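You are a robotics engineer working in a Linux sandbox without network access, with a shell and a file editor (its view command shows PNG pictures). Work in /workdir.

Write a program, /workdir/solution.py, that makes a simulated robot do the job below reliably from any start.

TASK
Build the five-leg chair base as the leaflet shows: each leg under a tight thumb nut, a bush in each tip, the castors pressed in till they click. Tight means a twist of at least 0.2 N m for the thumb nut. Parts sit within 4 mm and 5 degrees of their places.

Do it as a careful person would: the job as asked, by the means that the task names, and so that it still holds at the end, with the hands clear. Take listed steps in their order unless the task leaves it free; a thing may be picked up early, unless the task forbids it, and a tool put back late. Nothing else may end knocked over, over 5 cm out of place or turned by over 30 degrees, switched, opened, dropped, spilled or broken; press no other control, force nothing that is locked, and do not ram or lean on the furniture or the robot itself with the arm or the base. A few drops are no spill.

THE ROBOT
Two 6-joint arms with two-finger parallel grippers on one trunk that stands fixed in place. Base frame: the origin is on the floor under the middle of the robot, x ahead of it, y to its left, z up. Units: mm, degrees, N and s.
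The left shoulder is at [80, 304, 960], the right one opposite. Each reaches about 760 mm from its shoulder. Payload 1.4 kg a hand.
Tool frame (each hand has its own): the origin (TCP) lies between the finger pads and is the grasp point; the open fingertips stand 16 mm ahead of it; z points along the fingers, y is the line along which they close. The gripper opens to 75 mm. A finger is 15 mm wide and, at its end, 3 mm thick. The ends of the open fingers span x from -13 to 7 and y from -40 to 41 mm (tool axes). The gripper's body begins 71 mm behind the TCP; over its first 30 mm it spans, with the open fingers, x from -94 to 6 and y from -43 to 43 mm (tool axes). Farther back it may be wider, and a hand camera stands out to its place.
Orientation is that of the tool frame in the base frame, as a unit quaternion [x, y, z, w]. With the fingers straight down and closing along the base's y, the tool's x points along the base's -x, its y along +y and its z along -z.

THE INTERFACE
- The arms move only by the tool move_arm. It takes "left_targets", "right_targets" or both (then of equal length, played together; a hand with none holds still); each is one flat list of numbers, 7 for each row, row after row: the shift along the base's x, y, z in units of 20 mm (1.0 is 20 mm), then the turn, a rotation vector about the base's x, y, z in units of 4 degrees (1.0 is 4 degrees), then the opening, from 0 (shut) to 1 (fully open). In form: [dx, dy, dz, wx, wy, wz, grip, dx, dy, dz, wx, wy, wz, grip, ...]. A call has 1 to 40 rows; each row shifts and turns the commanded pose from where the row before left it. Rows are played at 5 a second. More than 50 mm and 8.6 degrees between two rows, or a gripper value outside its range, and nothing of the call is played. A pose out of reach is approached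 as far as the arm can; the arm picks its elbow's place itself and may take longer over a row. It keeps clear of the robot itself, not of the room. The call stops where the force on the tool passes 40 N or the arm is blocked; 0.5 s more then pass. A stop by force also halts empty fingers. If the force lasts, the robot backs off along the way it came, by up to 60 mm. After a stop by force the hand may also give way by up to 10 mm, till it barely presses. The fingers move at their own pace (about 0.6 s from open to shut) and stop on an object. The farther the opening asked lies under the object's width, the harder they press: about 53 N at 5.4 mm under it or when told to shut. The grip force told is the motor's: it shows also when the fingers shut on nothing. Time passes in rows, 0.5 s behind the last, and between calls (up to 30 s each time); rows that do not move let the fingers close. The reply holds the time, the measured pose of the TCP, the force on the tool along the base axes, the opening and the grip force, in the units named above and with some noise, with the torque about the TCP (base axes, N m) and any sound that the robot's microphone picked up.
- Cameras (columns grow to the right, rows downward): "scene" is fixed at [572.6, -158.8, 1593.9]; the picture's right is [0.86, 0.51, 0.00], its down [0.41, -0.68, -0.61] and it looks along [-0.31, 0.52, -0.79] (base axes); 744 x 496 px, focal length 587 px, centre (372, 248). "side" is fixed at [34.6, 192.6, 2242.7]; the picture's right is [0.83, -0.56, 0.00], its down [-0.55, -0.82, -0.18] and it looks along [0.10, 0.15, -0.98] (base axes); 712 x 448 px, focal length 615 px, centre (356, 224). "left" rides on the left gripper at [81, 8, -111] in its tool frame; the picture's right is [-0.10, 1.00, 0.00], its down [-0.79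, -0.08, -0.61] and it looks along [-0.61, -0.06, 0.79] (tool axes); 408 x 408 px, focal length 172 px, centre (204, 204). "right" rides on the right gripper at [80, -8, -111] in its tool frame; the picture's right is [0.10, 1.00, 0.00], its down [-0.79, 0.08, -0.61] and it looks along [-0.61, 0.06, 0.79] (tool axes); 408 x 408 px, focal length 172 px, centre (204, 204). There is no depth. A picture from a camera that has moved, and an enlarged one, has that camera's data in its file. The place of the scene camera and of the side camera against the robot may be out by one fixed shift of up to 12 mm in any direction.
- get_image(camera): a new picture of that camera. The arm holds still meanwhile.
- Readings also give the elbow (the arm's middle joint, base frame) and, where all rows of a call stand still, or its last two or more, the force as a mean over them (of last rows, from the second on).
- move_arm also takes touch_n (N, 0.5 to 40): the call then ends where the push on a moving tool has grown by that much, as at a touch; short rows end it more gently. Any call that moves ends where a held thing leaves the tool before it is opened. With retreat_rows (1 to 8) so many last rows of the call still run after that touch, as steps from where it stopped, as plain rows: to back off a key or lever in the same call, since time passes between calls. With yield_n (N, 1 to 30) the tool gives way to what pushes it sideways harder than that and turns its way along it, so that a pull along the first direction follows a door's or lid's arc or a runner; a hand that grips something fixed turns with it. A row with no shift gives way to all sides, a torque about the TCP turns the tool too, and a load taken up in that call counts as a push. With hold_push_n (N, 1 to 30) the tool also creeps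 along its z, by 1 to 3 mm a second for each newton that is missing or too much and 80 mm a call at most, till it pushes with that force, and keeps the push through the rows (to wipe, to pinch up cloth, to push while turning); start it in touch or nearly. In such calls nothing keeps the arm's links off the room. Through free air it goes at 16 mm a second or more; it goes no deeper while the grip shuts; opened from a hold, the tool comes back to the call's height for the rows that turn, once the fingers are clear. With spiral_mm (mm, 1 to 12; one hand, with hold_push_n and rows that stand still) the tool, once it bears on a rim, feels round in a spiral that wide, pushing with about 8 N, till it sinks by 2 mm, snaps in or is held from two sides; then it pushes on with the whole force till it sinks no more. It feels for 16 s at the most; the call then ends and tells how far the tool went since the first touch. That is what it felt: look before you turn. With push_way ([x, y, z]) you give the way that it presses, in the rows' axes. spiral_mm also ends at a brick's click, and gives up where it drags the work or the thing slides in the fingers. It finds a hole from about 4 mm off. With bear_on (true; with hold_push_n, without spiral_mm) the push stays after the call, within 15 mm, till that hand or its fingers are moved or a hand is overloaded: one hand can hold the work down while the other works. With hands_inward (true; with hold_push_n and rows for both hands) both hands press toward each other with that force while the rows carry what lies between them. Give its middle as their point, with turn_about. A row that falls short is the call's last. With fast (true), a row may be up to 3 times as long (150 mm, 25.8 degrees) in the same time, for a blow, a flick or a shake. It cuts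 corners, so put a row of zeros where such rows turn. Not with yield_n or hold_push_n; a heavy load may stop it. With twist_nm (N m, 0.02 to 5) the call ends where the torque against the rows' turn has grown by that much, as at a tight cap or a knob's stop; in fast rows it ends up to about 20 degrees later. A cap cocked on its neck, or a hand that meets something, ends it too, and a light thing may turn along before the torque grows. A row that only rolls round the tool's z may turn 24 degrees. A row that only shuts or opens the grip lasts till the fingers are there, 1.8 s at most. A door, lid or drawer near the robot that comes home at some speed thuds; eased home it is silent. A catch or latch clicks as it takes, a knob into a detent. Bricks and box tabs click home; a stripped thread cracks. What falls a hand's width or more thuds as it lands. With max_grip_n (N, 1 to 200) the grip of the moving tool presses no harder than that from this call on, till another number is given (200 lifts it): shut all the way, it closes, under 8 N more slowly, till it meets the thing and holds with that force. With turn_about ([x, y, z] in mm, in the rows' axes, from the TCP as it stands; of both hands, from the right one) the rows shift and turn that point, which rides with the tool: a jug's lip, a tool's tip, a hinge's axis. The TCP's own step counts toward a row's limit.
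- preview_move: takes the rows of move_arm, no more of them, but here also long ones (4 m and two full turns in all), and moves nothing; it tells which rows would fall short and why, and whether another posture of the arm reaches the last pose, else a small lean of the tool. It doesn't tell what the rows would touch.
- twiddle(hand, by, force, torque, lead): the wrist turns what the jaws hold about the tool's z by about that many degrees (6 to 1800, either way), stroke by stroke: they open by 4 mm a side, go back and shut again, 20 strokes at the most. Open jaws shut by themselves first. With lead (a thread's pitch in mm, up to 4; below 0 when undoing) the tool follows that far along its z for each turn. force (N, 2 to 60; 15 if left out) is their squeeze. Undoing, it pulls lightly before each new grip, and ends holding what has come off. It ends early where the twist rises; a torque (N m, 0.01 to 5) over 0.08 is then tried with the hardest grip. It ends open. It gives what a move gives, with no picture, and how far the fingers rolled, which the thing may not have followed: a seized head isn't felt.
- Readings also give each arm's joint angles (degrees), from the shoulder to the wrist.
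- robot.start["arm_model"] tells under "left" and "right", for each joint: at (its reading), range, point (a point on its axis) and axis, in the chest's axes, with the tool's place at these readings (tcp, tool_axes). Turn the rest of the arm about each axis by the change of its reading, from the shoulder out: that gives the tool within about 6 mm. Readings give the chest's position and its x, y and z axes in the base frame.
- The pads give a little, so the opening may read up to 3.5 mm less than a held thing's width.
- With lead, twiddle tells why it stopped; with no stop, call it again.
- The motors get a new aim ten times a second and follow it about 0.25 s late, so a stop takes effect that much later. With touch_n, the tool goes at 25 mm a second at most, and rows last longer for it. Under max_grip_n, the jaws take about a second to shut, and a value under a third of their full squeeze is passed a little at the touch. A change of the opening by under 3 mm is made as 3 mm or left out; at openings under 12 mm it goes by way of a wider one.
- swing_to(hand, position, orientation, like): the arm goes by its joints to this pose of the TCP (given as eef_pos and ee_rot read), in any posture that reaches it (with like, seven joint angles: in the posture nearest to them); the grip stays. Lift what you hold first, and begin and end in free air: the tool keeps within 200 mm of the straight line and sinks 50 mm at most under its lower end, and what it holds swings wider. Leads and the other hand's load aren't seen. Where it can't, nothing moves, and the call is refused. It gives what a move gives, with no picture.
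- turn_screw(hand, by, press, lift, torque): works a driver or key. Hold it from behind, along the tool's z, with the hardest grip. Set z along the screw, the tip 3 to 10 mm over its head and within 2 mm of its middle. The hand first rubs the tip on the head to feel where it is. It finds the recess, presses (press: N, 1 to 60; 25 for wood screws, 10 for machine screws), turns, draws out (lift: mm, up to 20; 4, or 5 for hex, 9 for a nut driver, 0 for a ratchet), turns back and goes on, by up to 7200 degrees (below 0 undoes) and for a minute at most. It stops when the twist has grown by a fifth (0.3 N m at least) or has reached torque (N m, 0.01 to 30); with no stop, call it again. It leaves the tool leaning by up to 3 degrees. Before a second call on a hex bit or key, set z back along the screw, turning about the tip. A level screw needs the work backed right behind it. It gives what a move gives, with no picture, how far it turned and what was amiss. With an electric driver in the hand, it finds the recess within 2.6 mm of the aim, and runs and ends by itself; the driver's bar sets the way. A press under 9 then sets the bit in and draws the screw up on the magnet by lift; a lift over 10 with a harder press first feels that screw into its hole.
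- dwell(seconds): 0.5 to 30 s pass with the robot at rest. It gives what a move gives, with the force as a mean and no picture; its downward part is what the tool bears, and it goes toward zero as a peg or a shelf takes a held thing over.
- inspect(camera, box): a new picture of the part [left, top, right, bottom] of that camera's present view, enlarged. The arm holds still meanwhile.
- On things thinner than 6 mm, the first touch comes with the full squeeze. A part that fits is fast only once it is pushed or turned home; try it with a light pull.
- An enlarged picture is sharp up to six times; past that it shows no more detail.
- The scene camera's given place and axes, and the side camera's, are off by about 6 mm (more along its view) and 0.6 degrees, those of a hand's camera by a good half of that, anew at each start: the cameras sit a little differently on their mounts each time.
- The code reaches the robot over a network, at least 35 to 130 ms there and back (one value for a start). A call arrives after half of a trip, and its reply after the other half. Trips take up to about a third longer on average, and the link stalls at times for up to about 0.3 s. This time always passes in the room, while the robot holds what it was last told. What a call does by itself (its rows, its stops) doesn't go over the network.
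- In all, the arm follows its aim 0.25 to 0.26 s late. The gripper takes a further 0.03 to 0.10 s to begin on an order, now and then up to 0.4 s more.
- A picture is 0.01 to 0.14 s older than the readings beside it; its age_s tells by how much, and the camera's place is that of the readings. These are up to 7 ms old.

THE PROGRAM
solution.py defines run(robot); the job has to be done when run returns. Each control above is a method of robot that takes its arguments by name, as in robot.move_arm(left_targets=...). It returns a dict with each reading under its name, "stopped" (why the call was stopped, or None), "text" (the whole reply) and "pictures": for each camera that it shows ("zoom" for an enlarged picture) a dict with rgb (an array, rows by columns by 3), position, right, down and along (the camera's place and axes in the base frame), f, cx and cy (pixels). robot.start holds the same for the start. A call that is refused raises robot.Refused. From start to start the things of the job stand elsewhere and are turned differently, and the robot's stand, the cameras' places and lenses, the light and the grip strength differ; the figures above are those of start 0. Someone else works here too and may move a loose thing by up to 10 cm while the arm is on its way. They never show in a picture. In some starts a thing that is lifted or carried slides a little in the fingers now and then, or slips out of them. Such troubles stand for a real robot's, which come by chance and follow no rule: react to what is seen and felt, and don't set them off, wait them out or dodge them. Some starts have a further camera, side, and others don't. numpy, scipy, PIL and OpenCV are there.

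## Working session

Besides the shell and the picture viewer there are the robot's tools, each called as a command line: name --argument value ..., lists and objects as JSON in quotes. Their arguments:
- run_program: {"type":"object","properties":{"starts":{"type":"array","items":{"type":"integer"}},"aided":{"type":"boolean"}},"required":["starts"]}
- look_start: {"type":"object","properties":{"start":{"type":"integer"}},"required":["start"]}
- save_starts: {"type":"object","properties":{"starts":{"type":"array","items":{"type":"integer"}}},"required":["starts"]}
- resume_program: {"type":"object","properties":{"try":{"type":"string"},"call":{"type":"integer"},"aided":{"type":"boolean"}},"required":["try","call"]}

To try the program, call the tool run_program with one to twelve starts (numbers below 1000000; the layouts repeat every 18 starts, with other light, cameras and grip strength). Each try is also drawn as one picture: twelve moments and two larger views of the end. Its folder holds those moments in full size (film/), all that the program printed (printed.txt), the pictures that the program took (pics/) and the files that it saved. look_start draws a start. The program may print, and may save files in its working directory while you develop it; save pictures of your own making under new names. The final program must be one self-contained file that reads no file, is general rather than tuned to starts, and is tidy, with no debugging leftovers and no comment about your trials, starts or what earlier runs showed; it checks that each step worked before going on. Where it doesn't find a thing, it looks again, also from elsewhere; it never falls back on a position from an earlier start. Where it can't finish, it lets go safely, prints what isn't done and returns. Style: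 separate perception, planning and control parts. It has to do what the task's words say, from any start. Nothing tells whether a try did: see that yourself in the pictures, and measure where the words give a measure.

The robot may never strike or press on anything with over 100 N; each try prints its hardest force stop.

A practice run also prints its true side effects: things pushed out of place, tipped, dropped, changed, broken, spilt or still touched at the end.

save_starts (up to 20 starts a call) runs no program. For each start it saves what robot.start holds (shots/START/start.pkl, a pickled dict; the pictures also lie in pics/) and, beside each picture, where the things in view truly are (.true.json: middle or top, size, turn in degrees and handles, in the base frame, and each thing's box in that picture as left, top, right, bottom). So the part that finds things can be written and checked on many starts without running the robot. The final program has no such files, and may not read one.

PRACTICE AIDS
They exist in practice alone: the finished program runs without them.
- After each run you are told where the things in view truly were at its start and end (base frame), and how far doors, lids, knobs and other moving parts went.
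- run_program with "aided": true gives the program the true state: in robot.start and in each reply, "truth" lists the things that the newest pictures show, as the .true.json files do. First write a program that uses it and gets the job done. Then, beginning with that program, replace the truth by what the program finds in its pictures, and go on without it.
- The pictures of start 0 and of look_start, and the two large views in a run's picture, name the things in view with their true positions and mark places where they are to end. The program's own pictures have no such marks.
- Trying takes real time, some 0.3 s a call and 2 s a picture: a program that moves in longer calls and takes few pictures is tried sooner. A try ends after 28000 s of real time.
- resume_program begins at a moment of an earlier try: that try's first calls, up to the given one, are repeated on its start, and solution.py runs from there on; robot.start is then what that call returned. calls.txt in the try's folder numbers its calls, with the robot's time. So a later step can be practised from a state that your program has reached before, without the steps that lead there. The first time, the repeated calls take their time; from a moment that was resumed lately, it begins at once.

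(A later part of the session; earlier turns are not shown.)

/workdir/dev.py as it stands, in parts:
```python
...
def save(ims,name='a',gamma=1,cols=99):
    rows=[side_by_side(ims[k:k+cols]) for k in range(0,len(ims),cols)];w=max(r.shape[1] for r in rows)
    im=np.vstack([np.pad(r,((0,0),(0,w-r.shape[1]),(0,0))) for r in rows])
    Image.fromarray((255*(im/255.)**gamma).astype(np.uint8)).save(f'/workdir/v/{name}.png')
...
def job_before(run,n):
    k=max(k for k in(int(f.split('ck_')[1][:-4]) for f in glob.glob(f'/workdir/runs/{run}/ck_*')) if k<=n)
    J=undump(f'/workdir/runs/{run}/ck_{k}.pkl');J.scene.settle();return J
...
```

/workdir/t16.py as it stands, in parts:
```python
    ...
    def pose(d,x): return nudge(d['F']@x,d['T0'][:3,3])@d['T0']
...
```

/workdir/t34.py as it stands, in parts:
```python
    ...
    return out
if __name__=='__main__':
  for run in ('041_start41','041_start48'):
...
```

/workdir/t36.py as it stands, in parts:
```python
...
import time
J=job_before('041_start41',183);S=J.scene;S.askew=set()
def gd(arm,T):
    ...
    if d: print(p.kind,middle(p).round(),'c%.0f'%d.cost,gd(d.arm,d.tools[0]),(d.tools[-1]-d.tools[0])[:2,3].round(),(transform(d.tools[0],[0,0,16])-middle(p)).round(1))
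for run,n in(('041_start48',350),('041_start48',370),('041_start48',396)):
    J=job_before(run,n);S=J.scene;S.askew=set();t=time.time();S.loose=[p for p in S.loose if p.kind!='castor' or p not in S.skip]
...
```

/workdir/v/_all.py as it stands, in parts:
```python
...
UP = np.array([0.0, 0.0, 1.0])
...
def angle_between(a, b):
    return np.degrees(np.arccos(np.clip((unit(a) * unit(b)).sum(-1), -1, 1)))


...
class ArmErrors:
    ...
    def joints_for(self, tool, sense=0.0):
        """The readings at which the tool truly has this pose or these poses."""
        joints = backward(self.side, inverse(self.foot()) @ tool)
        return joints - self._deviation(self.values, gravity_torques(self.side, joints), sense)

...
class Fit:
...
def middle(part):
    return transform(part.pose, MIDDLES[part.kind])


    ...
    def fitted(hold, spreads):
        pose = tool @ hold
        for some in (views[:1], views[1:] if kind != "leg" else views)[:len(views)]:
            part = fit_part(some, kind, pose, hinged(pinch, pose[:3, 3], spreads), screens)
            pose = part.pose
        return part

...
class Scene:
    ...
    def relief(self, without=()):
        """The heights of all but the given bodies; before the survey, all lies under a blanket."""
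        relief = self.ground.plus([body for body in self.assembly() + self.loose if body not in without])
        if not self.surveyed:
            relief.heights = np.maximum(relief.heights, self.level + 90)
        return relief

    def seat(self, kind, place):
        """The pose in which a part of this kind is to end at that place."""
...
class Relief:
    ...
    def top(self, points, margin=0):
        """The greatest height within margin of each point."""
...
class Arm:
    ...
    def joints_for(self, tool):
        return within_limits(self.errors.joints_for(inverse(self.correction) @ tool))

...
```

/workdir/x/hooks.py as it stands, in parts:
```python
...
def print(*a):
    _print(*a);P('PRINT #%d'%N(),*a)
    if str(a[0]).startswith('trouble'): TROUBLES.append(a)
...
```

```bash
cd /workdir && cat m/60_control.py m/70_looking.py
```

```text
# =============================================================================
# Control
# =============================================================================

class Arm:
    """One arm: its readings, its true pose and its moves.

    Friction makes a joint trail its command, the more the heavier its load, and the arm's
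    weight pulls it off by BIAS, so every path is played with that much lead. Where a place has to
    be hit closely, all joints run one way over the last stretch, which leaves their friction known.
    """

    LAG = np.array([0.3, 0.75, 0.25, 0.6, 0.62, 0.55])
    LAG_PER_LOAD = np.array([0.0, 0.07, 0.11, 0.4, 0.9, 0.0])       # degrees / N m
    BIAS = np.array([0.0, -0.26, -0.15, 0.0, 0.05, 0.0])
    STIFFNESS = np.array([80.0, 80.0, 80.0, 10.0, 10.0, 10.0])      # N m / rad
    LAST_STRETCH = 20.0
    ROW_SHIFT, ROW_TURN, MAX_ROWS = 48.0, 8.3, 40
    RESOLUTION = np.repeat([0.1, 0.01], 3)                          # of a row

    def __init__(self, robot, side, picture):
        self.robot, self.side, self.lens = robot, side, Lens(picture)
        self.take_readings(robot.start)
        self.command, self.grip = forward(side, self.joints), self.width
        self.errors = ArmErrors(side, inverse(self.command) @ stated_camera_pose(picture))
        self.sense, self.correction = np.zeros(6), np.eye(4)
        self.aim = np.zeros(3)                  # how far off a goal round about here the arm has to be sent
        self.stretch = None                     # the joints at the end of the last approach, and their way
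        self.load, self.hold = None, None       # the part in the fingers and its pose in the tool frame
        self.clicked = False
        self.anchor()

    # ---- readings and true poses

    def take_readings(self, reply):
        joints, position, quaternion, force, moment = (
            np.array(reply[f"{self.side}_{name}"], float)
            for name in ("joint angles", "eef_pos", "ee_rot", "contact_force", "moment"))
        joints = np.delete(joints, 2)
        pose = make_pose(position, Rotation.from_quat(quaternion).as_matrix())
        weights = np.array([1.0, 1.0, 1.0, 0.5, 0.5, 0.5])
        slopes = jacobian(self.side, joints) * weights[:, None]
        miss = difference(pose, forward(self.side, joints)) * weights
        self.joints = joints + np.linalg.solve(slopes.T @ slopes + np.eye(6), slopes.T @ miss)
        self.force, self.moment = force, moment
        self.width, self.squeeze = reply[f"{self.side}_grip_width"], reply[f"{self.side}_finger_force"]

    def tool_at(self, joints):
        return self.correction @ self.errors.links(joints, self.sense)[-1]

    @property
    def tool(self):
        return self.tool_at(self.joints)

    def joints_for(self, tool):
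        return within_limits(self.errors.joints_for(inverse(self.correction) @ tool))

    def correct(self, camera):
        """Takes the camera's fitted pose as the truth round about here."""
        self.correction = camera.pose @ inverse(self.tool @ self.errors.mount()) @ self.correction

    @property
    def load_pose(self):
        return self.tool @ self.hold

    def points(self):
        """Points on the hand and on what it holds (tool frame)."""
        load = transform(self.hold, self.load.shape.points[::3]) if self.load else np.zeros((0, 3))
        return np.r_[finger_points(self.width), hand_points(self.side, self.width), load]

    # ---- pictures

    def view(self, picture, camera=None):
        """A view of this arm's camera, in which the hand itself is hidden."""
        view = View(picture, camera or Camera(self.tool @ self.errors.mount()))
        for corners in hand_hulls(self.width):
            view.hide(transform(view.camera.pose @ inverse(self.errors.mount()), corners), 1.0)
        return view

    def picture(self):
        return self.robot.get_image(camera=self.side)["pictures"][self.side]

    def look(self):
        return self.view(self.picture())

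    def look_at(self, point, radius, camera=None):
        """An enlarged view round a point, or None where the camera does not cover it."""
        camera = camera or Camera(self.tool @ self.errors.mount())
        box = self.lens.box_round(transform(inverse(camera.pose), point), radius)
        return box and self.view(self.robot.inspect(camera=self.side, box=box)["pictures"]["zoom"], camera)

    # ---- moves

    def call(self, name, **options):
        reply = getattr(self.robot, name)(**options)
        self.take_readings(reply)
        self.clicked |= any(sound in reply["text"].partition("heard")[2] for sound in ("snap", "click"))
        return reply

    def send(self, commands, grip=None, **options):
        """Plays commanded joint angles, a row for each; returns why the arm was stopped, if it was."""
        self.grip = float(np.clip(self.grip if grip is None else grip, 0, FULL_OPENING))
        rows, pace = [], 3 if options.get("fast") else 1
        for goal in forward(self.side, commands):
            step = difference(goal, self.command) / pace
            for left in range(int(max(length(step[:3]) / self.ROW_SHIFT, length(step[3:]) / self.ROW_TURN)) + 1, 0, -1):
                step = np.round(difference(goal, self.command) / left / self.RESOLUTION) * self.RESOLUTION
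                self.command = nudge(step, self.command[:3, 3]) @ self.command
                rows.append(np.r_[step[:3] / 20, step[3:] / 4, self.grip / FULL_OPENING])
        for first in range(0, len(rows), self.MAX_ROWS):
            targets = np.concatenate(rows[first:first + self.MAX_ROWS]).tolist()
            stopped = self.call("move_arm", **{f"{self.side}_targets": targets}, **options)["stopped"]
            if stopped:
                self.anchor()
                if self.load and "left the tool" in stopped:
                    raise Trouble(f"the {self.load.kind} slipped out of the fingers")
                return stopped
        return None

    def anchor(self):
        """Sets the command anew to where the arm is, as a stop leaves it unknown."""
        goal, self.command = forward(self.side, within_limits(self.joints + self.BIAS)), forward(self.side, self.joints)
        with contextlib.suppress(self.robot.Refused):
            self.call("swing_to", hand=self.side, position=goal[:3, 3].tolist(),
                      orientation=Rotation.from_matrix(goal[:3, :3]).as_quat().tolist(),
                      like=np.insert(self.joints, 2, 0).tolist())
            self.command = goal

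    def lag(self, joints):
        return self.LAG + self.LAG_PER_LOAD * abs(gravity_torques(self.side, joints))

    def lead(self, force, point=None):
        """How far the joints' commands must run ahead for a point on the tool (base frame) to push so."""
        return np.degrees(np.degrees(jacobian(self.side, self.joints, point)[:3].T @ force) / 1000 / self.STIFFNESS)

    def go(self, path, grip=None, rest=2, force=None, since=None, again=True):
        """Moves along a path of joint readings that leads on from here, or from since, pushing with that force."""
        commands, joints, run = [], self.joints if since is None else since, np.zeros(6)
        ahead = self.BIAS + (0 if force is None else self.lead(force))
        for target, lag in zip(path, self.lag(path)):
            step, joints = target - joints, target
            self.sense = np.clip(self.sense + step / 0.1, -1, 1)
            run = np.where(run * step < 0, 0, run) + step
            commands.append(target + ahead + lag * np.clip(run / 0.05, -1, 1))
        stopped = self.send(commands + commands[-1:] * rest, grip)
        if stopped and again and self.joints[2] < STRETCHED:
            self.go(path[length(path - self.joints).argmin():], grip, rest, force, again=False)
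        elif stopped:
            raise Trouble(f"the {self.side} arm was {stopped}")

    def lift(self, height, step=8.0):
        self.go(self.line(raised(self.errors, self.tool, height), step))

    def push(self, goal, force, point=None, stir=0.0):
        """Aims for a goal close by, and pushes with that force besides; stir is a level force that goes once round."""
        joints = self.joints_for(goal)
        ways = np.sign(joints - self.joints) * (abs(joints - self.joints) > 0.3)
        self.sense = np.where(ways, ways, self.sense)
        turns = np.arange(0, 406, 45.0) if stir else []
        forces = [force + transform(turn_z(turn), [stir, 0, 0]) for turn in turns] + [force] * 3
        ease = joints + self.BIAS + self.lag(joints) * ways
        return self.send([ease + self.lead(each, point) for each in forces])

    def set_grip(self, grip, rows=3, **options):
        """Opens or shuts the fingers while the joints are left at ease."""
        return self.send([self.joints + self.BIAS] * rows, grip, **options)

    def line(self, goal, step=12.0):
        """Joint readings along the straight line from the tool's true pose to the goal."""
        start = self.tool
        way = difference(goal, start)
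        count = int(max(length(way[:3]), 4 * length(way[3:])) / step) + 1
        joints = self.joints_for(np.array([blend(start, goal, k / count) for k in range(count + 1)]))
        sense = np.clip(self.sense + (joints[-1] - joints[0]) / 0.1, -1, 1)
        return joints[1:] + ArmErrors.BACKLASH * sense

    def approach(self, goal, point, touching=False):
        """Brings a point (tool frame) straight down to its place at the goal; returns by how much it misses that."""
        target = transform(goal, point)
        end = self.joints_for(shift(*self.aim) @ goal)
        way = one_way_down(self.side, end, target, self.LAST_STRETCH)
        end = end + ArmErrors.BACKLASH * np.sign(way)
        self.go(np.r_[self.line(self.tool_at(end - way))[:-1], [end - way], np.linspace(end - way, end, 9)])
        self.stretch = end, way
        miss = transform(self.tool, point) - target
        self.aim -= 0.55 * np.clip(miss, -3, 3) * [1, 1, not touching]
        return miss

    def go_on(self):
        """Carries the last approach on by a step that the shoulder's friction cannot swallow."""
        start, way = self.stretch
        self.stretch = start + way * 0.6 / max(way[1], 1.4), way
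        self.go(np.linspace(start, self.stretch[0], 4)[1:], since=start)

    def lower(self, goal, point, tolerance=1.6):
        """Approaches a pose till the point (tool frame) lands close enough."""
        for spare in (0.0, 0.4, 0.8, 1.2, 1.7, 2.3, 3.0):
            miss = self.approach(goal, point)
            if length(miss * [1, 1, 0.7]) < tolerance + spare:
                return
            if miss[2] > 10 - 1.5 * spare:
                break
        raise Trouble("the hand met something on its way down")

    def release(self, spare, lift):
        """Eases the joints, opens the fingers by that much and lifts them away."""
        self.set_grip(0, 2)
        self.load = None
        self.set_grip(self.width + spare)
        self.lift(lift)


# =============================================================================
# Control: moving the cameras about and keeping the scene up to date
# =============================================================================

PARKINGS = [{"left": 55, "right": -55}, {"left": 105, "right": -55}, {"left": 5, "right": -100}]
# Poses from which an arm learns its errors: reach, swing, height, roll, tilt, way of the tilt.
TOUR = [(340, 0, 210, 0, 0, 0), (380, 22, 160, -70, 0, 0), (400, -18, 160, 70, 0, 0), (440, 0, 140, 20, 30, 0),
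        (360, 12, 160, -30, 25, -90), (300, -12, 190, 40, 20, 90), (450, 0, 120, -60, 0, 0),
        (560, -8, 170, 0, 35, 0), (330, 0, 120, 0, 0, 0)]
TILE = 300.0


def close_ups(kind, pose):
    """The middles and radii of the close looks that tell the pose of a part."""
    if kind == "leg":
        return [(transform(pose, [x, 0, LEG_HEIGHT / 2]), 34) for x in (LEG_HOLE, LEG_SOCKET)]
    return [(transform(pose, MIDDLES[kind]), SIZES[kind] + 12)]


class Workshop:
    """The robot with its arms and cameras, and what it knows of the scene."""

    def __init__(self, robot):
        pictures = robot.start["pictures"]
        self.robot = robot
        self.arms = {side: Arm(robot, side, pictures[side]) for side in MIRROR}
        self.fixed = {name: (Lens(picture), Camera(stated_camera_pose(picture)))
                      for name, picture in pictures.items() if name not in MIRROR}
        self.parking, self.parked, self.scene = PARKINGS[0], set(), None

    # ---- getting about

    def travel(self, arm, tool, grip=None, rest=2):
        """Takes the tool to a pose by a free route, while the other arm keeps out of the way."""
        self.park(*[other for other in self.arms.values() if other is not arm])
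        self.parked.discard(arm.side)
        self._drive(arm, tool, grip, rest)

    def park(self, *arms):
        for arm in arms:
            if arm.side not in self.parked:
                self._drive(arm, hand_pose(arm.side, 240, self.parking[arm.side], 1010, tilt=5), None, 0)
                self.parked.add(arm.side)

    def _drive(self, arm, tool, grip, rest):
        arm.correction, arm.aim = np.eye(4), np.zeros(3)
        goal = arm.joints_for(tool)
        if self.scene is None:
            path = joint_line(arm.joints, goal)
        else:
            path = plan_route(arm.errors, arm.joints, goal, arm.points(), self.scene.relief())
        arm.go(path, grip, rest)

    # ---- first finding the work

    def fixed_view(self, name, picture=None):
        """A view of a fixed camera in which the arms are hidden."""
        picture = picture or self.robot.get_image(camera=name)["pictures"][name]
        return self.hide_arms(View(picture, self.fixed[name][1]))

    def hide_arms(self, view, but=None):
        for arm in self.arms.values():
            for corners in arm_hulls(arm.errors.links(arm.joints)) * (arm is not but):
                view.hide(corners, 5)
        return view

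    def locate(self):
        """Finds the hub, the board and the leaflet, parking the arms elsewhere if they hide them."""
        for self.parking in PARKINGS:
            self.parked.clear()
            self.park(*self.arms.values())
            views = [self.fixed_view(name) for name in self.fixed]
            found = [(view, *find_hub(view)) for view in views]
            view, hub, fit = max(found, key=lambda entry: entry[2].hits[entry[1]])
            if fit.support() > 0.6 and fit.seen[hub] > 250:
                board, fit = find_board(view, hub)
                if fit.support() > 0.5:
                    break
        else:
            raise Trouble("the hub and its board were not found")
        board.pose = board.pose @ turn_z(180 * (heading(board.pose[:3, 0]) ** 2 > 110 ** 2))
        hub.pose = shift(z=board.position[2] - hub.position[2]) @ hub.pose
        for other in views:
            if other is not view:
                find_camera(other, [board, hub], loosely(15, 1.5) ** 2)
        self.scene = Scene(board, hub, find_leaflet(views, board))

    def calibrate(self, arm, target):
        """Learns an arm's errors from its camera's views of the board and the hub."""
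        scene, good = self.scene, 0
        away = target - shoulder(arm.side)
        for number, (reach, swing, height, *turns) in enumerate(TOUR * 2):
            again = number >= len(TOUR)
            if again and good >= 7:
                break
            lean = np.clip((length(away[:2]) - 450) / 8, 0, 25) * (reach < 500)
            height += scene.level + 40 * again
            tool = hand_pose(arm.side, reach + 5 * lean, heading(away) + swing, height, *turns)
            tool = nudge(np.r_[0, 0, 0, lean * unit(np.cross(away, UP))], tool[:3, 3]) @ tool
            if scene.relief().gap(tool, arm.points(), 30) < 10:
                continue
            self.travel(arm, tool, FULL_OPENING, 3)
            good += self._sight(arm)
        if good < 4:
            raise Trouble(f"the {arm.side} hand's camera does not make out the board")

    def _sight(self, arm):
        picture, errors, hub = arm.picture(), arm.errors, self.scene.hub
        view = View(picture, Camera(errors.mount()))
        fit = Fit([view], [Body("fingers", np.eye(4), finger_shape(arm.width))], {view.camera: loosely(6, 1)})
        if fit.support() > 0.7:
            errors.learn(np.full(6, np.nan), np.zeros(6), view.camera.pose, fit.covariance(view.camera))
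        view, bodies, screens = arm.view(picture), [self.scene.board, hub], [self.scene.mount]
        self.hide_arms(view, but=arm)
        fit = find_camera(view, bodies, errors.camera_covariance(arm.joints, arm.sense), screens)
        if fit.support() < 0.5 or sum(fit.seen.values()) < 80:
            return False
        fit = Fit([view], bodies, {view.camera: loosely(5, 1), hub: sliding(0.5, 0.1)}, (4, 3, 2, 2), screens)
        errors.learn(arm.joints, arm.sense, view.camera.pose, fit.covariance(view.camera))
        return True

    def get_ready(self):
        self.locate()
        scene, (left, right) = self.scene, self.arms.values()
        self.calibrate(left, scene.hub.position)
        scene.mount.pose = left.errors.foot()
        scene.settle()
        right.errors.values[:3] = left.errors.values[:3]
        self.calibrate(right, transform(scene.board.pose, [-60, -290, 0]))

    # ---- finding the parts

    def tiles(self):
        """Middles of squares that cover the board and the table round it, the likeliest first."""
        places = [(x, y, 0) for y in (-170, -450, 320, 80) for x in (180, -110)]
        return list(transform(self.scene.board.pose, places))

    def survey(self, centres, half=TILE / 2, distance=380.0, asides=(-17, 17), thorough=False):
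        """Finds the loose parts in squares round the centres, from the fixed cameras and the nearer hand's."""
        views = []
        self.park(*self.arms.values())
        for centre, (name, (lens, camera)) in itertools.product(centres, self.fixed.items()):
            box = lens.box_round(transform(inverse(camera.pose), centre), 1.36 * half)
            if box:
                views.append(self.fixed_view(name, self.robot.inspect(camera=name, box=box)["pictures"]["zoom"]))
        for centre, aside in itertools.product(centres, asides):
            arm = min(self.arms.values(), key=lambda arm: length(centre - shoulder(arm.side)))
            tool = lookout(arm, centre, distance, aside, self.scene.relief())
            if tool is not None:
                self.travel(arm, tool, FULL_OPENING)
                wide = self.observe(arm)[0][0]
                views.append(arm.look_at(centre, 1.15 * half, wide.camera) or wide)
        for centre in centres:
            find_parts(views, self.scene, centre, half, thorough)
        self.scene.drop_phantoms()
        self.scene.surveyed = True

    # ---- close looks

    def observe(self, arm, free=None, spots=(), screens=()):
        """Fits the hand's camera and the free bodies to a wide view and to close ones of the spots."""
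        scene, free = self.scene, free or {}
        wide = arm.look()
        views = [wide] + [view for view in (arm.look_at(*spot, wide.camera) for spot in spots) if view]
        freedom = {wide.camera: np.linalg.cholesky(arm.errors.camera_covariance(arm.joints, arm.sense)), **free}
        bodies = list({body: None for body in [scene.board, scene.hub, *free]})
        screens, hub_before = [scene.mount, *scene.bodies(), *screens], scene.hub.pose
        if arm.load:
            screens.append(Body(arm.load.kind, arm.load_pose))
        fit = Fit([wide], bodies, freedom, screens=screens)
        if spots:
            fit = Fit(views, bodies, freedom, (10, 7, 5, 3, 2, 2), screens)
        scene.carry(scene.hub.pose @ inverse(hub_before), but=bodies)
        arm.correct(wide.camera)
        return views, fit

    def recheck(self, arm, part):
        """Looks at a loose part from close by and notes what is truly there; tells whether it is this part."""
        scene, before = self.scene, part.pose
        free = {part: sliding(4, 0 if stands(part.kind, part.pose) else 5)}
        views, _ = self.observe(arm, free, [(middle(part), SIZES[part.kind] + 12)])
        views = views if part.kind == "leg" else views[-1:]
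        scene.loose.remove(part)
        screens = [scene.mount, *scene.bodies()]
        found = refit(views, part, screens)
        if found.support < 0.7:
            floor = Relief(scene.level - BOARD_THICKNESS).plus([scene.board])
            place = transform(before, [LEG_HOLE, 0, 0] if part.kind == "leg" else MIDDLES[part.kind])
            other = identify(views, np.r_[place[:2], floor.top(place)], floor, screens)
            if other and other.merit > 1.15 * found.merit + 5:
                found = other
        if not believable(found, screens):
            return False
        if found.kind == part.kind:
            part.pose, part.merit, part.support = found.pose, max(part.merit, found.merit), found.support
            found = part
        scene.loose.append(found)
        return found is part

    def measure_hold(self, arm, least_support=0.45, guesses=(), views=None):
        """Notes how the part lies in the fingers."""
        views = views or self.observe(arm, spots=close_ups(arm.load.kind, arm.load_pose))[0]
        part = held_part(views, arm.load.kind, arm.tool, list(guesses) or [arm.hold], self.scene.bodies())
        if part.support < least_support:
            raise Trouble(f"the {part.kind} does not show in the fingers")
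        if part.support > 0.45:
            arm.hold = inverse(arm.tool) @ part.pose

    # ---- looks at the hub and its seats

    def watch_seat(self, arm, kind, place):
        """Looks closely at a seat and at the part over it or in it, and refits what bears that seat."""
        scene, seat = self.scene, self.scene.seat(kind, place)
        spots = close_ups(kind, arm.load_pose if arm.load else seat)
        if arm.load and kind != "leg":
            spots = [(transform(seat, TIPS[kind]) + (ENTRY[kind] + 8) * UP, 30)] + spots * (kind == "castor")
        bearers = [scene.fitted[other, place] for other in BEARERS[kind]]
        on_hub = [inverse(scene.hub.pose) @ body.pose for body in bearers]
        free = {scene.hub: sliding(2, 1), **{body: sliding(1.5, body.kind == "leg") for body in bearers}}
        views, fit = self.observe(arm, free, spots, [] if arm.load else [Body(kind, seat)])
        if fit.support(scene.hub) < 0.5 and not (bearers and fit.support(bearers[-1]) > 0.6):
            self.relocate_hub(arm)
            raise Trouble("the hub is not where it was")
        for body, before in zip(bearers, on_hub):
            if not scene.could_sit(body, place):
                body.pose = scene.hub.pose @ before if body.kind == "leg" else scene.seat(body.kind, place)
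        if arm.load and bearers and fit.seen[bearers[-1]] > 60 and fit.support(bearers[-1]) < 0.25:
            raise Trouble(f"the {bearers[-1].kind} does not show under the {kind}")
        return views

    def examine(self, arm, kind, place):
        """Notes what the empty hand's camera shows in a seat: a fitted part, a loose one, or none."""
        scene, key = self.scene, (kind, place)
        scene.fitted.pop(key, None)
        scene.loose = [part for part in scene.loose if part.kind != kind or scene.place_under(kind, part.pose) != place]
        part = occupant(self.watch_seat(arm, kind, place), scene, kind, place)
        home = scene.is_home(kind, place, part.pose)
        if part.support < (0.4 if home and key in scene.fast else 0.55):
            return None
        if home and (key in scene.fast or kind in ("leg", "bush")):
            scene.fit(part, place)
        else:
            scene.loose.append(part)
        return part

    def visit(self, kind, place):
        """Examines a seat from one side and, unless its part is home, from the other."""
        scene, arm = self.scene, self.arms["left"]
        for aside in (22, -22):
            tool = lookout(arm, transform(scene.seat(kind, place), MIDDLES[kind]), 260, aside, scene.relief())
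            if tool is not None:
                self.travel(arm, tool, FULL_OPENING)
                self.examine(arm, kind, place)
            if (kind, place) in scene.fitted:
                return
        if not any(scene.place_under(kind, part.pose) == place for part in scene.supply(kind)):
            scene.fast.discard((kind, place))
            if kind == "castor":
                self.visit("bush", place)

    def relocate_hub(self, arm):
        """Finds the hub again from the hand above it, first near where it is thought to be."""
        scene, hub, view = self.scene, self.scene.hub, arm.look()
        for steps in (np.arange(-30, 31, 5.0), np.arange(-120, 121, 7.5)):
            x, y, turn = grid(steps, steps, np.arange(-35, 36, 1.5))
            poses = shift(x, y) @ hub.pose @ turn_z(turn)
            found, fit = best_of([view], "hub", poses, sliding(8, 3), 4, scene.loose)
            if fit.support() > (0.4 if scene.fitted else 0.55):
                scene.carry(found.pose @ inverse(hub.pose))
                return self.observe(arm, {hub: sliding(3, 2)})
        raise Trouble("the hub does not show")
```

```bash
cd /workdir && cat x/hooks.py x/far.py x/o.py dev.py; cat m/45_scene.py
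```

```text
_print=print
class Cap(BaseException): pass
TROUBLES=[]
def print(*a):
    _print(*a);P('PRINT #%d'%N(),*a)
    if str(a[0]).startswith('trouble'): TROUBLES.append(a)
def f1(v): return '['+' '.join('%.1f'%x for x in np.ravel(v))+']'
def gd(arm,T):
    q=arm.errors.joints_for(T);return '%s t%.0f J5%+.0f J6%+.0f el%.0f'%(arm.side[0],angle_between(T[:3,2],-UP),q[4]-90,q[5],q[2])
def desc(p): return '%s %s t%.0f %.0f/%.2f'%(p.kind,middle(p).round().astype(int),angle_between(p.pose[:3,2],UP),p.merit,p.support)
def around(cls,name):
    def deco(f):
        old=getattr(cls,name) if cls else globals()[name]
        def new(*a,**k): return f(old,*a,**k)
        setattr(cls,name,new) if cls else globals().__setitem__(name,new)
    return deco
@around(None,'choose_move')
def _(old,scene,arms,kind,places,failures):
    checkpoint(JOB)
    if R.last['time_s']-R.start['time_s']>TMAX or len(TROUBLES)>=TRMAX: raise Cap()
    m=old(scene,arms,kind,places,failures)
    P('MOVE',type(m).__name__,*([desc(m.part),'c%.0f'%getattr(m,'cost',0),gd(m.arm,m.tools[0]),'op%.0f'%m.opening] if m else []));return m
@after(Workshop,'survey')
def _(r,W,c,*a,**k):
    S=W.scene;P('survey #%d'%N(),len(c),'missing',[S.missing(k) for k in ORDER],'weak',[desc(p) for p in S.loose if p.support<.68])
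    if HARD and not hasattr(S,'skip'):
        S.skip=[]
        for kind in ORDER:
            parts=S.supply(kind);pl=Planner(S,list(W.arms.values()),kind,[],False) if 0 else None
            def hard(p):
                d=min(length((middle(p)-shoulder(s))[:2]) for s in MIRROR)
                odd=0 if kind=='leg' and p.pose[2,2]>.9 else 150*(angle_between(p.pose[:3,2],UP)>(60 if kind=='castor' else 20))
                return d+odd+300*(d>640)
            S.skip+=sorted(parts,key=hard)[:max(len(parts)-len(ONLY),0)]
@around(Scene,'supply')
def _(old,S,kind):
    parts=old(S,kind)
    if sys._getframe(2).f_code.co_name!='choose_move': return parts
    return [p for p in parts if p not in getattr(S,'skip',())] or parts
@around(Workshop,'observe')
def _(old,W,arm,free=None,spots=(),screens=()):
    b={x:x.pose for x in(free or{})};t=arm.tool;views,fit=old(W,arm,free,spots,screens)
    LAST[:]=[views,'cam%s '%f1(difference(arm.tool,t))+' '.join('%s %.2f%s'%(x.kind,fit.support(x),f1(difference(x.pose,p)[[0,1,2,5]])) for x,p in b.items())]
    if not arm.load and SNAP: snap('obs',views,W.scene.bodies())
    return views,fit
LAST=[]
@around(Workshop,'recheck')
def _(old,W,arm,part):
    p=part.pose;r=old(W,arm,part);P('  recheck #%d'%N(),r,'%.2f'%part.support,f1(difference(part.pose,p)),LAST[1] if VERB else '');return r
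@around(None,'held_part')
def _(old,views,kind,tool,holds,screens):
    p=old(views,kind,tool,holds,screens)
    if SNAP: snap('held',views,[p]+screens)
    P('  held #%d %.2f'%(N(),p.support),f1(difference(inverse(tool)@p.pose,holds[0])),LAST[1] if VERB else '');return p
@around(None,'occupant')
def _(old,views,scene,kind,place):
    p=old(views,scene,kind,place)
    if SNAP: snap('occ',views,[p]+scene.bodies())
    P('  occupant #%d'%N(),kind,place,'%.2f'%p.support,'home' if scene.is_home(kind,place,p.pose) else 'NOT',f1(np.r_[scene.offset(kind,place,p.pose),difference(p.pose,scene.seat(kind,place))[3:]]),LAST[1] if VERB else '');return p
MISS=[]
@after(Arm,'approach')
def _(r,arm,*a,**k): MISS.append(f1(r))
def misses(): s=' '.join(MISS);MISS.clear();return s
@around(Arm,'lower')
def _(old,arm,*a):
    MISS.clear()
    try: old(arm,*a)
    finally: P('  lower #%d'%N(),misses())
@after(Handler,'grasp')
def _(r,F,pick): P('  grasp','w%.1f/%.1f'%(pick.arm.width,pick.width),*([f1(difference(pick.arm.hold,pick.hold))] if r else['replan']))
@after(Planner,'destination')
def _(r,pl,arm,*a): P('  dest',r[0],*([r[1][:3,3].round(),'t%.0f'%angle_between(r[1][:3,2],UP),gd(arm,r[1]@inverse(arm.hold))] if r[1] is not None else []))
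HS=[]
@after(Arm,'go_on')
def _(r,arm): HS.append(arm.tool@arm.hold if arm.hold is not None else None)
@around(Seating,'_gives_way')
def _(old,F):
    HS.clear();o=F.offset();r=old(F)
    P('  peck #%d'%N(),'IN' if r else '--','aside',f1(F.aside[:2]),'at',f1(o),'h',*['%.1f'%F.scene.offset(F.kind,F.place,h)[2] for h in HS],'end',f1(F.offset()[:2]),'Fz%.0f el%.0f'%(F.arm.force[2],F.arm.joints[2]),misses());return r
@after(Seating,'_sink')
def _(r,F,h,force,stirs): P('  sink #%d h%.1f'%(N(),r),f1(np.r_[F.offset()[:2],difference(F.arm.tool,F.goal(0))[3:]]),'Fz%.0f'%F.arm.force[2])
@around(Handler,'drag')
def _(old,F,d):
    p=d.part.pose;MISS.clear()
    try: old(F,d)
    finally: P('  drag plan',f1(d.tools[-1,:2,3]-d.tools[0,:2,3]),'went',f1(difference(d.part.pose,p)),misses())
TW=[]
@after(Screwing,'_stroke')
def _(r,F,*a): TW.append('%.2f'%F.arm.moment[2])
@around(Screwing,'_tighten')
def _(old,F):
    P('  strokes',*TW);TW.clear();n=len(R.log);s=F.arm.side
    try: old(F)
    finally: P('  tighten',*['%.2f/%.0f'%(r[s+'_moment'][2],r[s+'_joint angles'][6]) for _,_,r in R.log[n+2:] if 'left_moment' in r])
@around(Seating,'_press')
def _(old,F):
    n=len(R.log);s=F.arm.side
    try: return old(F)
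    finally: P('  press',f1(F.offset()),*['%.0f/%.1f'%(r[s+'_contact_force'][2],r[s+'_eef_pos'][2]) for _,_,r in R.log[n:] if 'left_moment' in r])
@around(Handler,'shift_hub')
def _(old,F,arm,way):
    n=len(R.log);h=F.scene.hub.pose;checkpoint(JOB)
    try: old(F,arm,way)
    finally: P('hub',f1(way),f1(difference(F.scene.hub.pose,h)),*['%.0f,%.0f/%.0f,%.0f'%(length(r['left_contact_force'][:2]),r['left_contact_force'][2],r['left_eef_pos'][0],r['left_eef_pos'][2]) for _,_,r in R.log[n:] if r.get('left_finger_force',0)>20])
def truths(W):
    T={}
    if 'truth' not in R.start: return
    for name,(lens,cam) in W.fixed.items():
        for k in range(5):
            box=lens.box_round(transform(inverse(cam.pose),transform(W.scene.hub.pose@turn_z(72*k),[110,0,40])),120)
            if box:
                for t in R.inspect(camera=name,box=box)['truth']: T[t['name'],tuple(t['centre'])]=t
    dump('truth.pkl',list(T.values()))
import sys
VERB=0;RESUME=None;ONLY=None;HARD=False;TMAX=5000;TRMAX=10;SNAP=True
@around(Scene,'open_places')
def _(old,S,kind):
    if not ONLY: return old(S,kind)
    if not hasattr(S,'only'):
        order=np.argsort([-length(transform(S.hub.pose@turn_z(72*k),[188,0,0])-shoulder('left')) for k in PLACES]);S.only=[order[k] for k in ONLY]
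    return [p for p in old(S,kind) if p in S.only]
def main(R):
    global JOB,BASE
    try:
        if RESUME:
            import glob
            BASE=RESUME[1];JOB=undump(glob.glob(f'/workdir/runs/{RESUME[0]}/ck_{RESUME[1]}.pkl')[0]);JOB.scene.settle()
            JOB.scene.__dict__.setdefault('askew',set())
            if not JOB.scene.fitted: JOB.place_hub()
            JOB.work()
        else:
            JOB=Job(R);JOB.do()
    except (Trouble,R.Refused) as t: print('gave up',t)
    except Cap: print('capped')
    JOB.finish();truths(JOB.shop)
def main(R):
    global JOB,BASE
    try:
        if RESUME:
            BASE=RESUME[1];JOB=J=undump(f'/workdir/runs/{RESUME[0]}/ck_{RESUME[1]}.pkl');J.scene.settle();J.scene.__dict__.setdefault('askew',set())
        else:
            JOB=J=Job(R);J.shop.get_ready();J.scene,J.handler=J.shop.scene,Handler(J.shop);J.shop.survey(J.shop.tiles())
        S=J.scene
        def dist(p): return min(length((middle(p)-shoulder(s))[:2]) for s in MIRROR)
        for n in range(14):
            far=sorted([p for p in S.loose if p.kind in ROUND and dist(p)>668],key=dist)
            if not far or len(TROUBLES)>4: break
            checkpoint(J);part=far[0];m=next_move(S,Planner(S,J.arms,part.kind,[],True),part,J.failures)
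            P('FAR %.0f'%dist(part),desc(part),'MOVE',type(m).__name__,*([desc(m.part),'c%.0f'%m.cost,gd(m.arm,m.tools[0]),'op%.0f'%m.opening] if m else []))
            if not m: S.loose.remove(part);continue
            if not J.attempt(J.carry_out,m): J.failures.append(m.tools[0])
    except (Trouble,R.Refused) as t: print('gave up',t)
    JOB.shop.park(*JOB.arms)
ONLY=(0,);HARD=True;TMAX=1500;TRMAX=5
import glob,pickle,numpy as np,cv2,os,json,sys
from PIL import Image
_src=''.join(open(f).read() for f in sorted(glob.glob('/workdir/m/*.py')))+'\n'+open('/workdir/devrun.py').read()
_f='/workdir/v/_all.py';open(_f,'w').write(_src)
exec(compile(_src,_f,'exec'))
P=print
def save(ims,name='a',gamma=1,cols=99):
    rows=[side_by_side(ims[k:k+cols]) for k in range(0,len(ims),cols)];w=max(r.shape[1] for r in rows)
    im=np.vstack([np.pad(r,((0,0),(0,w-r.shape[1]),(0,0))) for r in rows])
    Image.fromarray((255*(im/255.)**gamma).astype(np.uint8)).save(f'/workdir/v/{name}.png')
def rundir(start,run='*'): return sorted(glob.glob(f'/workdir/runs/{run}_start{start}'))[-1]
def loadlog(run): return pickle.load(open(run+'/log.pkl','rb'))
def rd(f): return np.array(Image.open(f).convert('RGB'))
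def truth_of(s):
    T={}
    for f in glob.glob(f'/workdir/shots/{s%18}/pics/*.true.json')+glob.glob(f'/workdir/shots/{s%18+18}/pics/*.true.json'):
        for t in json.load(open(f))['things']: T[(t['name'],tuple(t['centre']))]=t
    return list(T.values())
def start_of(s): return pickle.load(open(f'/workdir/shots/{s}/start.pkl','rb'))
_cams={}
def mkview(d):
    v=View(d,_cams.setdefault(d['pose'].tobytes(),Camera(d['pose'])));v.hidden=d['hidden'];return v
def tiles_of(s):
    W,out=undump(sorted(glob.glob(f'/workdir/runs/*_start{s}/tiles.pkl'))[-1]);W.scene.settle();return W,out
_idx={};_logs={}
def pic(run,n):
    d=f'/workdir/runs/{run}'
    if run not in _idx:
        _logs[run]=loadlog(d);_idx[run]=[(f,json.load(open(f))) for f in glob.glob(d+'/pics/*.json') if 'true' not in f]
    base=0 if _logs[run][0][2]['time_s']<1 else min(int(f.split('ck_')[1][:-4]) for f in glob.glob(d+'/ck_*'))
    name,p=list(_logs[run][n-base][2]['pictures'].items())[0]
    f=min(_idx[run],key=lambda e:abs(np.array(e[1]['position'])-p['position']).sum()+abs(e[1]['f']-p['f'])+abs(e[1]['cx']-p['cx'])+abs(e[1]['cy']-p['cy'])+50*abs(e[1].get('age_s',0)-p.get('age_s',0)))[0]
    return dict(p,rgb=rd(f[:-4]+'png'))
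def job_before(run,n):
    k=max(k for k in(int(f.split('ck_')[1][:-4]) for f in glob.glob(f'/workdir/runs/{run}/ck_*')) if k<=n)
    J=undump(f'/workdir/runs/{run}/ck_{k}.pkl');J.scene.settle();return J
def views_at(run,n,side='left',J=None):
    "the views of the observation that ended at call n, with the arm as it was"
    J=J or job_before(run,n);pic(run,n);L=_logs[run];m=n
    base=0 if L[0][2]['time_s']<1 else min(int(f.split('ck_')[1][:-4]) for f in glob.glob(f'/workdir/runs/{run}/ck_*'))
    while L[m-base][0]!='get_image': m-=1
    side=L[m-base][1]['camera'];arm=J.shop.arms[side];k=m
    while 'left_eef_pos' not in L[k-base][2]: k-=1
    arm.take_readings(L[k-base][2]);arm.correction=np.eye(4)
    w=arm.view(pic(run,m));return J,arm,[w]+[arm.view(pic(run,k),w.camera) for k in range(m+1,n+1)]


# =============================================================================
# Perception: what is known of the work place
# =============================================================================

PLACES = range(5)
SPOKES = turn_z(72.0 * np.array(PLACES))
BEARERS = {"leg": (), "nut": (), "bush": ("leg",), "castor": ("leg", "bush")}
# The point of a part that meets the stud or enters the hole first.
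TIPS = {"leg": np.array([LEG_HOLE, 0, 0]), "nut": np.zeros(3), "bush": np.zeros(3), "castor": -CASTOR_STEM * UP}
# How far above its seat a part meets the stud or the rim.
ENTRY = {"leg": STUD_TOP - CHANNEL_FLOOR, "nut": STUD_TOP - CHANNEL_FLOOR - LEG_HEIGHT, "bush": BUSH_BODY,
         "castor": CASTOR_STEM}
# How far a part in its seat may be shifted along and turned about the axes at its tip.
PLAY = {"leg": [0.7, 0.7, 1, 0.5, 0.5, 1.5], "nut": [0.6, 0.6, 2, 0.5, 0.5, 0], "bush": [0.6, 0.6, 2, 1, 1, 0],
        "castor": [0.6, 0.6, 2, 1, 1, 5]}


class Scene:
    """The fixtures, the parts that lie about, and those that are fitted (by kind and place)."""

    def __init__(self, board, hub, leaflet):
        self.board, self.hub, self.leaflet = board, hub, leaflet
        self.mount = Body("mount", np.eye(4))
        self.loose, self.fitted = [], {}
        self.fast = set()           # the nuts that were felt tight and the castors that clicked
        self.askew = set()          # the castors that would not be swivelled outward
        self.surveyed = False
        self.settle()

    @property
    def level(self):
        return self.board.position[2]

    def settle(self):
        """Maps the things that do not move."""
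        self.ground = Relief(self.level - BOARD_THICKNESS).plus(
            [self.board, self.leaflet, self.mount, Body("offside", self.board.pose)])

    def assembly(self):
        return [self.hub, *self.fitted.values()]

    def bodies(self):
        return [self.board, *self.assembly(), *self.loose]

    def relief(self, without=()):
        """The heights of all but the given bodies; before the survey, all lies under a blanket."""
        relief = self.ground.plus([body for body in self.assembly() + self.loose if body not in without])
        if not self.surveyed:
            relief.heights = np.maximum(relief.heights, self.level + 90)
        return relief

    def seat(self, kind, place):
        """The pose in which a part of this kind is to end at that place."""
        spoke = self.hub.pose @ SPOKES[place]
        if kind == "leg":
            return spoke @ shift(STUD_RADIUS - LEG_HOLE, 0, CHANNEL_FLOOR)
        if kind == "nut":
            return spoke @ shift(STUD_RADIUS, 0, CHANNEL_FLOOR + LEG_HEIGHT)
        if kind == "bush":
            return self.fitted["leg", place].pose @ shift(LEG_SOCKET, 0, LEG_HEIGHT - BUSH_BODY)
        return shift(*self.fitted["bush", place].position + BUSH_HEIGHT * UP) @ turn_z(heading(spoke[:3, 0]))

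    def offset(self, kind, place, pose):
        """Where the tip of a part with this pose is, from where it is to end."""
        return transform(pose, TIPS[kind]) - transform(self.seat(kind, place), TIPS[kind])

    def swing(self, kind, place, pose):
        """How far a part with this pose is turned about the upright from its seat; a round one never is."""
        return (kind not in ROUND) * wrap(heading(pose[:3, 0]) - heading(self.seat(kind, place)[:3, 0]))

    def is_home(self, kind, place, pose):
        turns = angle_between(pose[:3, 2], UP), self.swing(kind, place, pose) * ((kind, place) not in self.askew)
        return length(self.offset(kind, place, pose)) < 2.6 and np.hypot(*turns) < 3.5

    def could_sit(self, part, place):
        """Whether the pose of a fitted leg or bush lies within the play of its seat."""
        where = part.kind, place, part.pose
        return length(self.offset(*where)) < 1.8 and abs(self.swing(*where)) < 2

    def fit(self, part, place):
        """Notes a part as fitted, with the swing with which it was seen as far as its seat allows."""
        seat, swing = self.seat(part.kind, place), self.swing(part.kind, place, part.pose)
        swing = np.clip(swing, -1.5, 1.5) if part.kind == "leg" else swing
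        part.pose = about_upright(transform(seat, TIPS[part.kind]), swing) @ seat
        self.fitted[part.kind, place] = part

    def place_under(self, kind, pose):
        """The open place in whose seat a part with this pose stands, if there is one."""
        for place in self.open_places(kind):
            offset = self.offset(kind, place, pose)
            if length(offset[:2]) < 3.5 and offset[2] < ENTRY[kind] + 2 and pose[2, 2] > 0.97:
                return place
        return None

    def overhangs(self, hubs):
        """How far each socket lies beyond the board's edge, for one or many poses of the hub."""
        sockets = transform(inverse(self.board.pose) @ hubs, transform(SPOKES, [SOCKET_RADIUS, 0, 0]))
        return (abs(sockets[..., :2]) - BOARD_HALF).max(-1)

    def open_places(self, kind):
        """The places that lack a part of this kind and have what must be there before it."""
        before = ORDER[:ORDER.index(kind)]
        return [place for place in PLACES if (kind, place) not in self.fitted
                and all((other, place) in self.fitted for other in before)]

    def missing(self, kind):
        """How many parts of this kind are nowhere known."""
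        return len(PLACES) - sum(body.kind == kind for body in self.bodies())

    def supply(self, kind):
        """The loose parts of a kind; of too many, the most clearly seen."""
        parts = sorted((part for part in self.loose if part.kind == kind), key=lambda part: -part.merit)
        return parts[:len(parts) + self.missing(kind)]

    def drop_phantoms(self):
        """Forgets faintly seen parts of which there would be too many."""
        self.loose = [part for part in self.loose if part.support > 0.72 or part in self.supply(part.kind)]

    def carry(self, motion, but=()):
        """Moves the hub and all that is fitted to it."""
        for body in self.assembly():
            if body not in but:
                body.pose = motion @ body.pose


def occupant(views, scene, kind, place):
    """The part of this kind that best explains the views of a seat, be it home or not."""
    seat = scene.seat(kind, place)
    tip, poses = transform(seat, TIPS[kind]), seat[None]
    if kind == "leg":
        yaw, pitch = grid(np.arange(-30, 31, 3.0), np.arange(0, 10, 3.0))
        poses = about_upright(tip, yaw) @ seat @ shift(LEG_SOCKET) @ turn_y(pitch) @ shift(-LEG_SOCKET)
    if kind == "castor":
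        poses = about_upright(tip, np.arange(0, 360, 6.0)) @ seat
    rough = best_rated(views[1:] or views, kind, poses, np.outer(np.arange(0, ENTRY[kind] + 1, 1.5), UP))
    home, *others = (fit_part(views if kind == "leg" else views[1:] or views, kind, pose,
                              hinged(pose @ shift(*TIPS[kind]), pose[:3, 3], PLAY[kind]), scene.bodies())
                     for pose in (seat, *rough))
    other = most_telling(others)
    return other if other.merit > home.merit + 6 else home
```

```bash
cd /workdir && cat > t37.py <<'E'
from dev import *
import time
def gd(arm,T):
    q=arm.errors.joints_for(T);return '%s t%.0f J5%+.0f J6%+.0f el%.0f'%(arm.side[0],angle_between(T[:3,2],-UP),q[4]-90,q[5],q[2])
def topmap(S,name='a',marks=()):
    r=S.relief();xs=np.arange(820,150,-1.5);ys=np.arange(520,-420,-1.5)
    X,Y=np.meshgrid(xs,ys,indexing='ij');h=r.top(np.stack([X,Y,0*X],-1))
    im=cv2.applyColorMap(np.clip((h-735)*3,0,255).astype(np.uint8),cv2.COLORMAP_TURBO)[...,::-1].copy()
    for p in S.loose:
        m=middle(p);cv2.putText(im,p.kind[0],(int((520-m[1])/1.5),int((820-m[0])/1.5)),0,.5,(255,255,255),1)
    return im
if __name__=='__main__':
    J=job_before('041_start41',183);S=J.scene;S.askew=set()
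    for p in S.loose: print(p.kind,middle(p).round(),'t%.0f'%angle_between(p.pose[:3,2],UP))
    J2=job_before('041_start48',350);S2=J2.scene
    print([(p.kind,middle(p).round(),'t%.0f'%angle_between(p.pose[:3,2],UP),p in S2.skip) for p in S2.loose if p.kind=='castor'],S2.hub.position,S2.fitted.keys(),S2.seat('castor',S2.only[0])[:3,3])
    save([topmap(S),topmap(S2)])
E
python t37.py; grep -n "MOVE\|dest\|PRINT" runs/041_start48/out.txt | tail -22; grep -n "RESTS" -A12 m/20_models.py | head -60
```

```text
bush [587. -43. 768.] t0
nut [753. -92. 751.] t0
bush [340. -26. 768.] t0
nut [481. -49. 760.] t0
nut [297. -60. 760.] t0
nut [405. -49. 760.] t0
bush [ 540. -136.  768.] t0
nut [ 692. -122.  760.] t0
castor [ 575. -180.  804.] t1
castor [ 651. -180.  804.] t0
bush [ 751. -195.  759.] t0
bush [ 364. -146.  768.] t0
castor [ 511. -189.  799.] t8
castor [ 424. -179.  804.] t1
castor [ 424. -308.  766.] t89
leg [542. 545. 760.] t0
leg [478. 545. 760.] t0
leg [414. 546. 760.] t0
leg [350. 546. 760.] t0
[('castor', array([ 550., -190.,  807.]), 't1', True), ('castor', array([ 460., -209.,  803.]), 't8', True), ('castor', array([ 398., -193.,  807.]), 't1', True), ('castor', array([ 330., -312.,  769.]), 't88', True), ('castor', array([473.,   0., 778.]), 't90', False)] [446.01 194.78 752.09] dict_keys([('leg', 0), ('nut', 0), ('bush', 0)]) [594.29  77.85 806.09]
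33:  dest None [472.  34. 776.] t90 r t26 J5+23 J6-104 el73
35:  dest None [472.  34. 776.] t90 r t30 J5+25 J6-105 el80
39:MOVE Pick nut [ 710 -140  754] t0 28/0.78 c28 r t51 J5-14 J6-19 el43 op44
42:PRINT #209 trouble: the hand met something on its way down
45:MOVE Pick nut [584 -38 763] t0 88/0.91 c15 r t30 J5-1 J6-4 el44 op44
50:  dest None [289. 116. 752.] t0 r t29 J5+0 J6-1 el93
55:MOVE Pick nut [289 111 764] t0 88/0.92 c0 l t0 J5-1 J6+100 el131 op44
60:  dest 0 [494. 160. 800.] t0 l t1 J5+0 J6+91 el72
67:MOVE Pick bush [646 -67 771] t0 92/0.84 c19 l t50 J5-1 J6-1 el37 op42
72:  dest 0 [594.  77. 784.] t0 l t50 J5+9 J6+7 el92
84:MOVE Pick castor [473   0 778] t90 141/0.83 c64 r t35 J5-36 J6+73 el39 op68
89:  dest None [267. 149. 760.] t88 r t61 J5-9 J6+20 el128
94:MOVE Pick castor [289 130 778] t87 141/0.82 c37 r t27 J5-28 J6+90 el59 op67
99:  dest 0 [594.  78. 806.] t0 r t59 J5-18 J6-13 el68
106:MOVE NoneType
111:MOVE NoneType
116:MOVE NoneType
121:MOVE NoneType
122:PRINT #635 not done: 4 of the 5 places lack their leg
123:PRINT #635 not done: 4 of the 5 places lack their nut
124:PRINT #635 not done: 4 of the 5 places lack their bush
125:PRINT #635 not done: 5 of the 5 places lack their castor
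```

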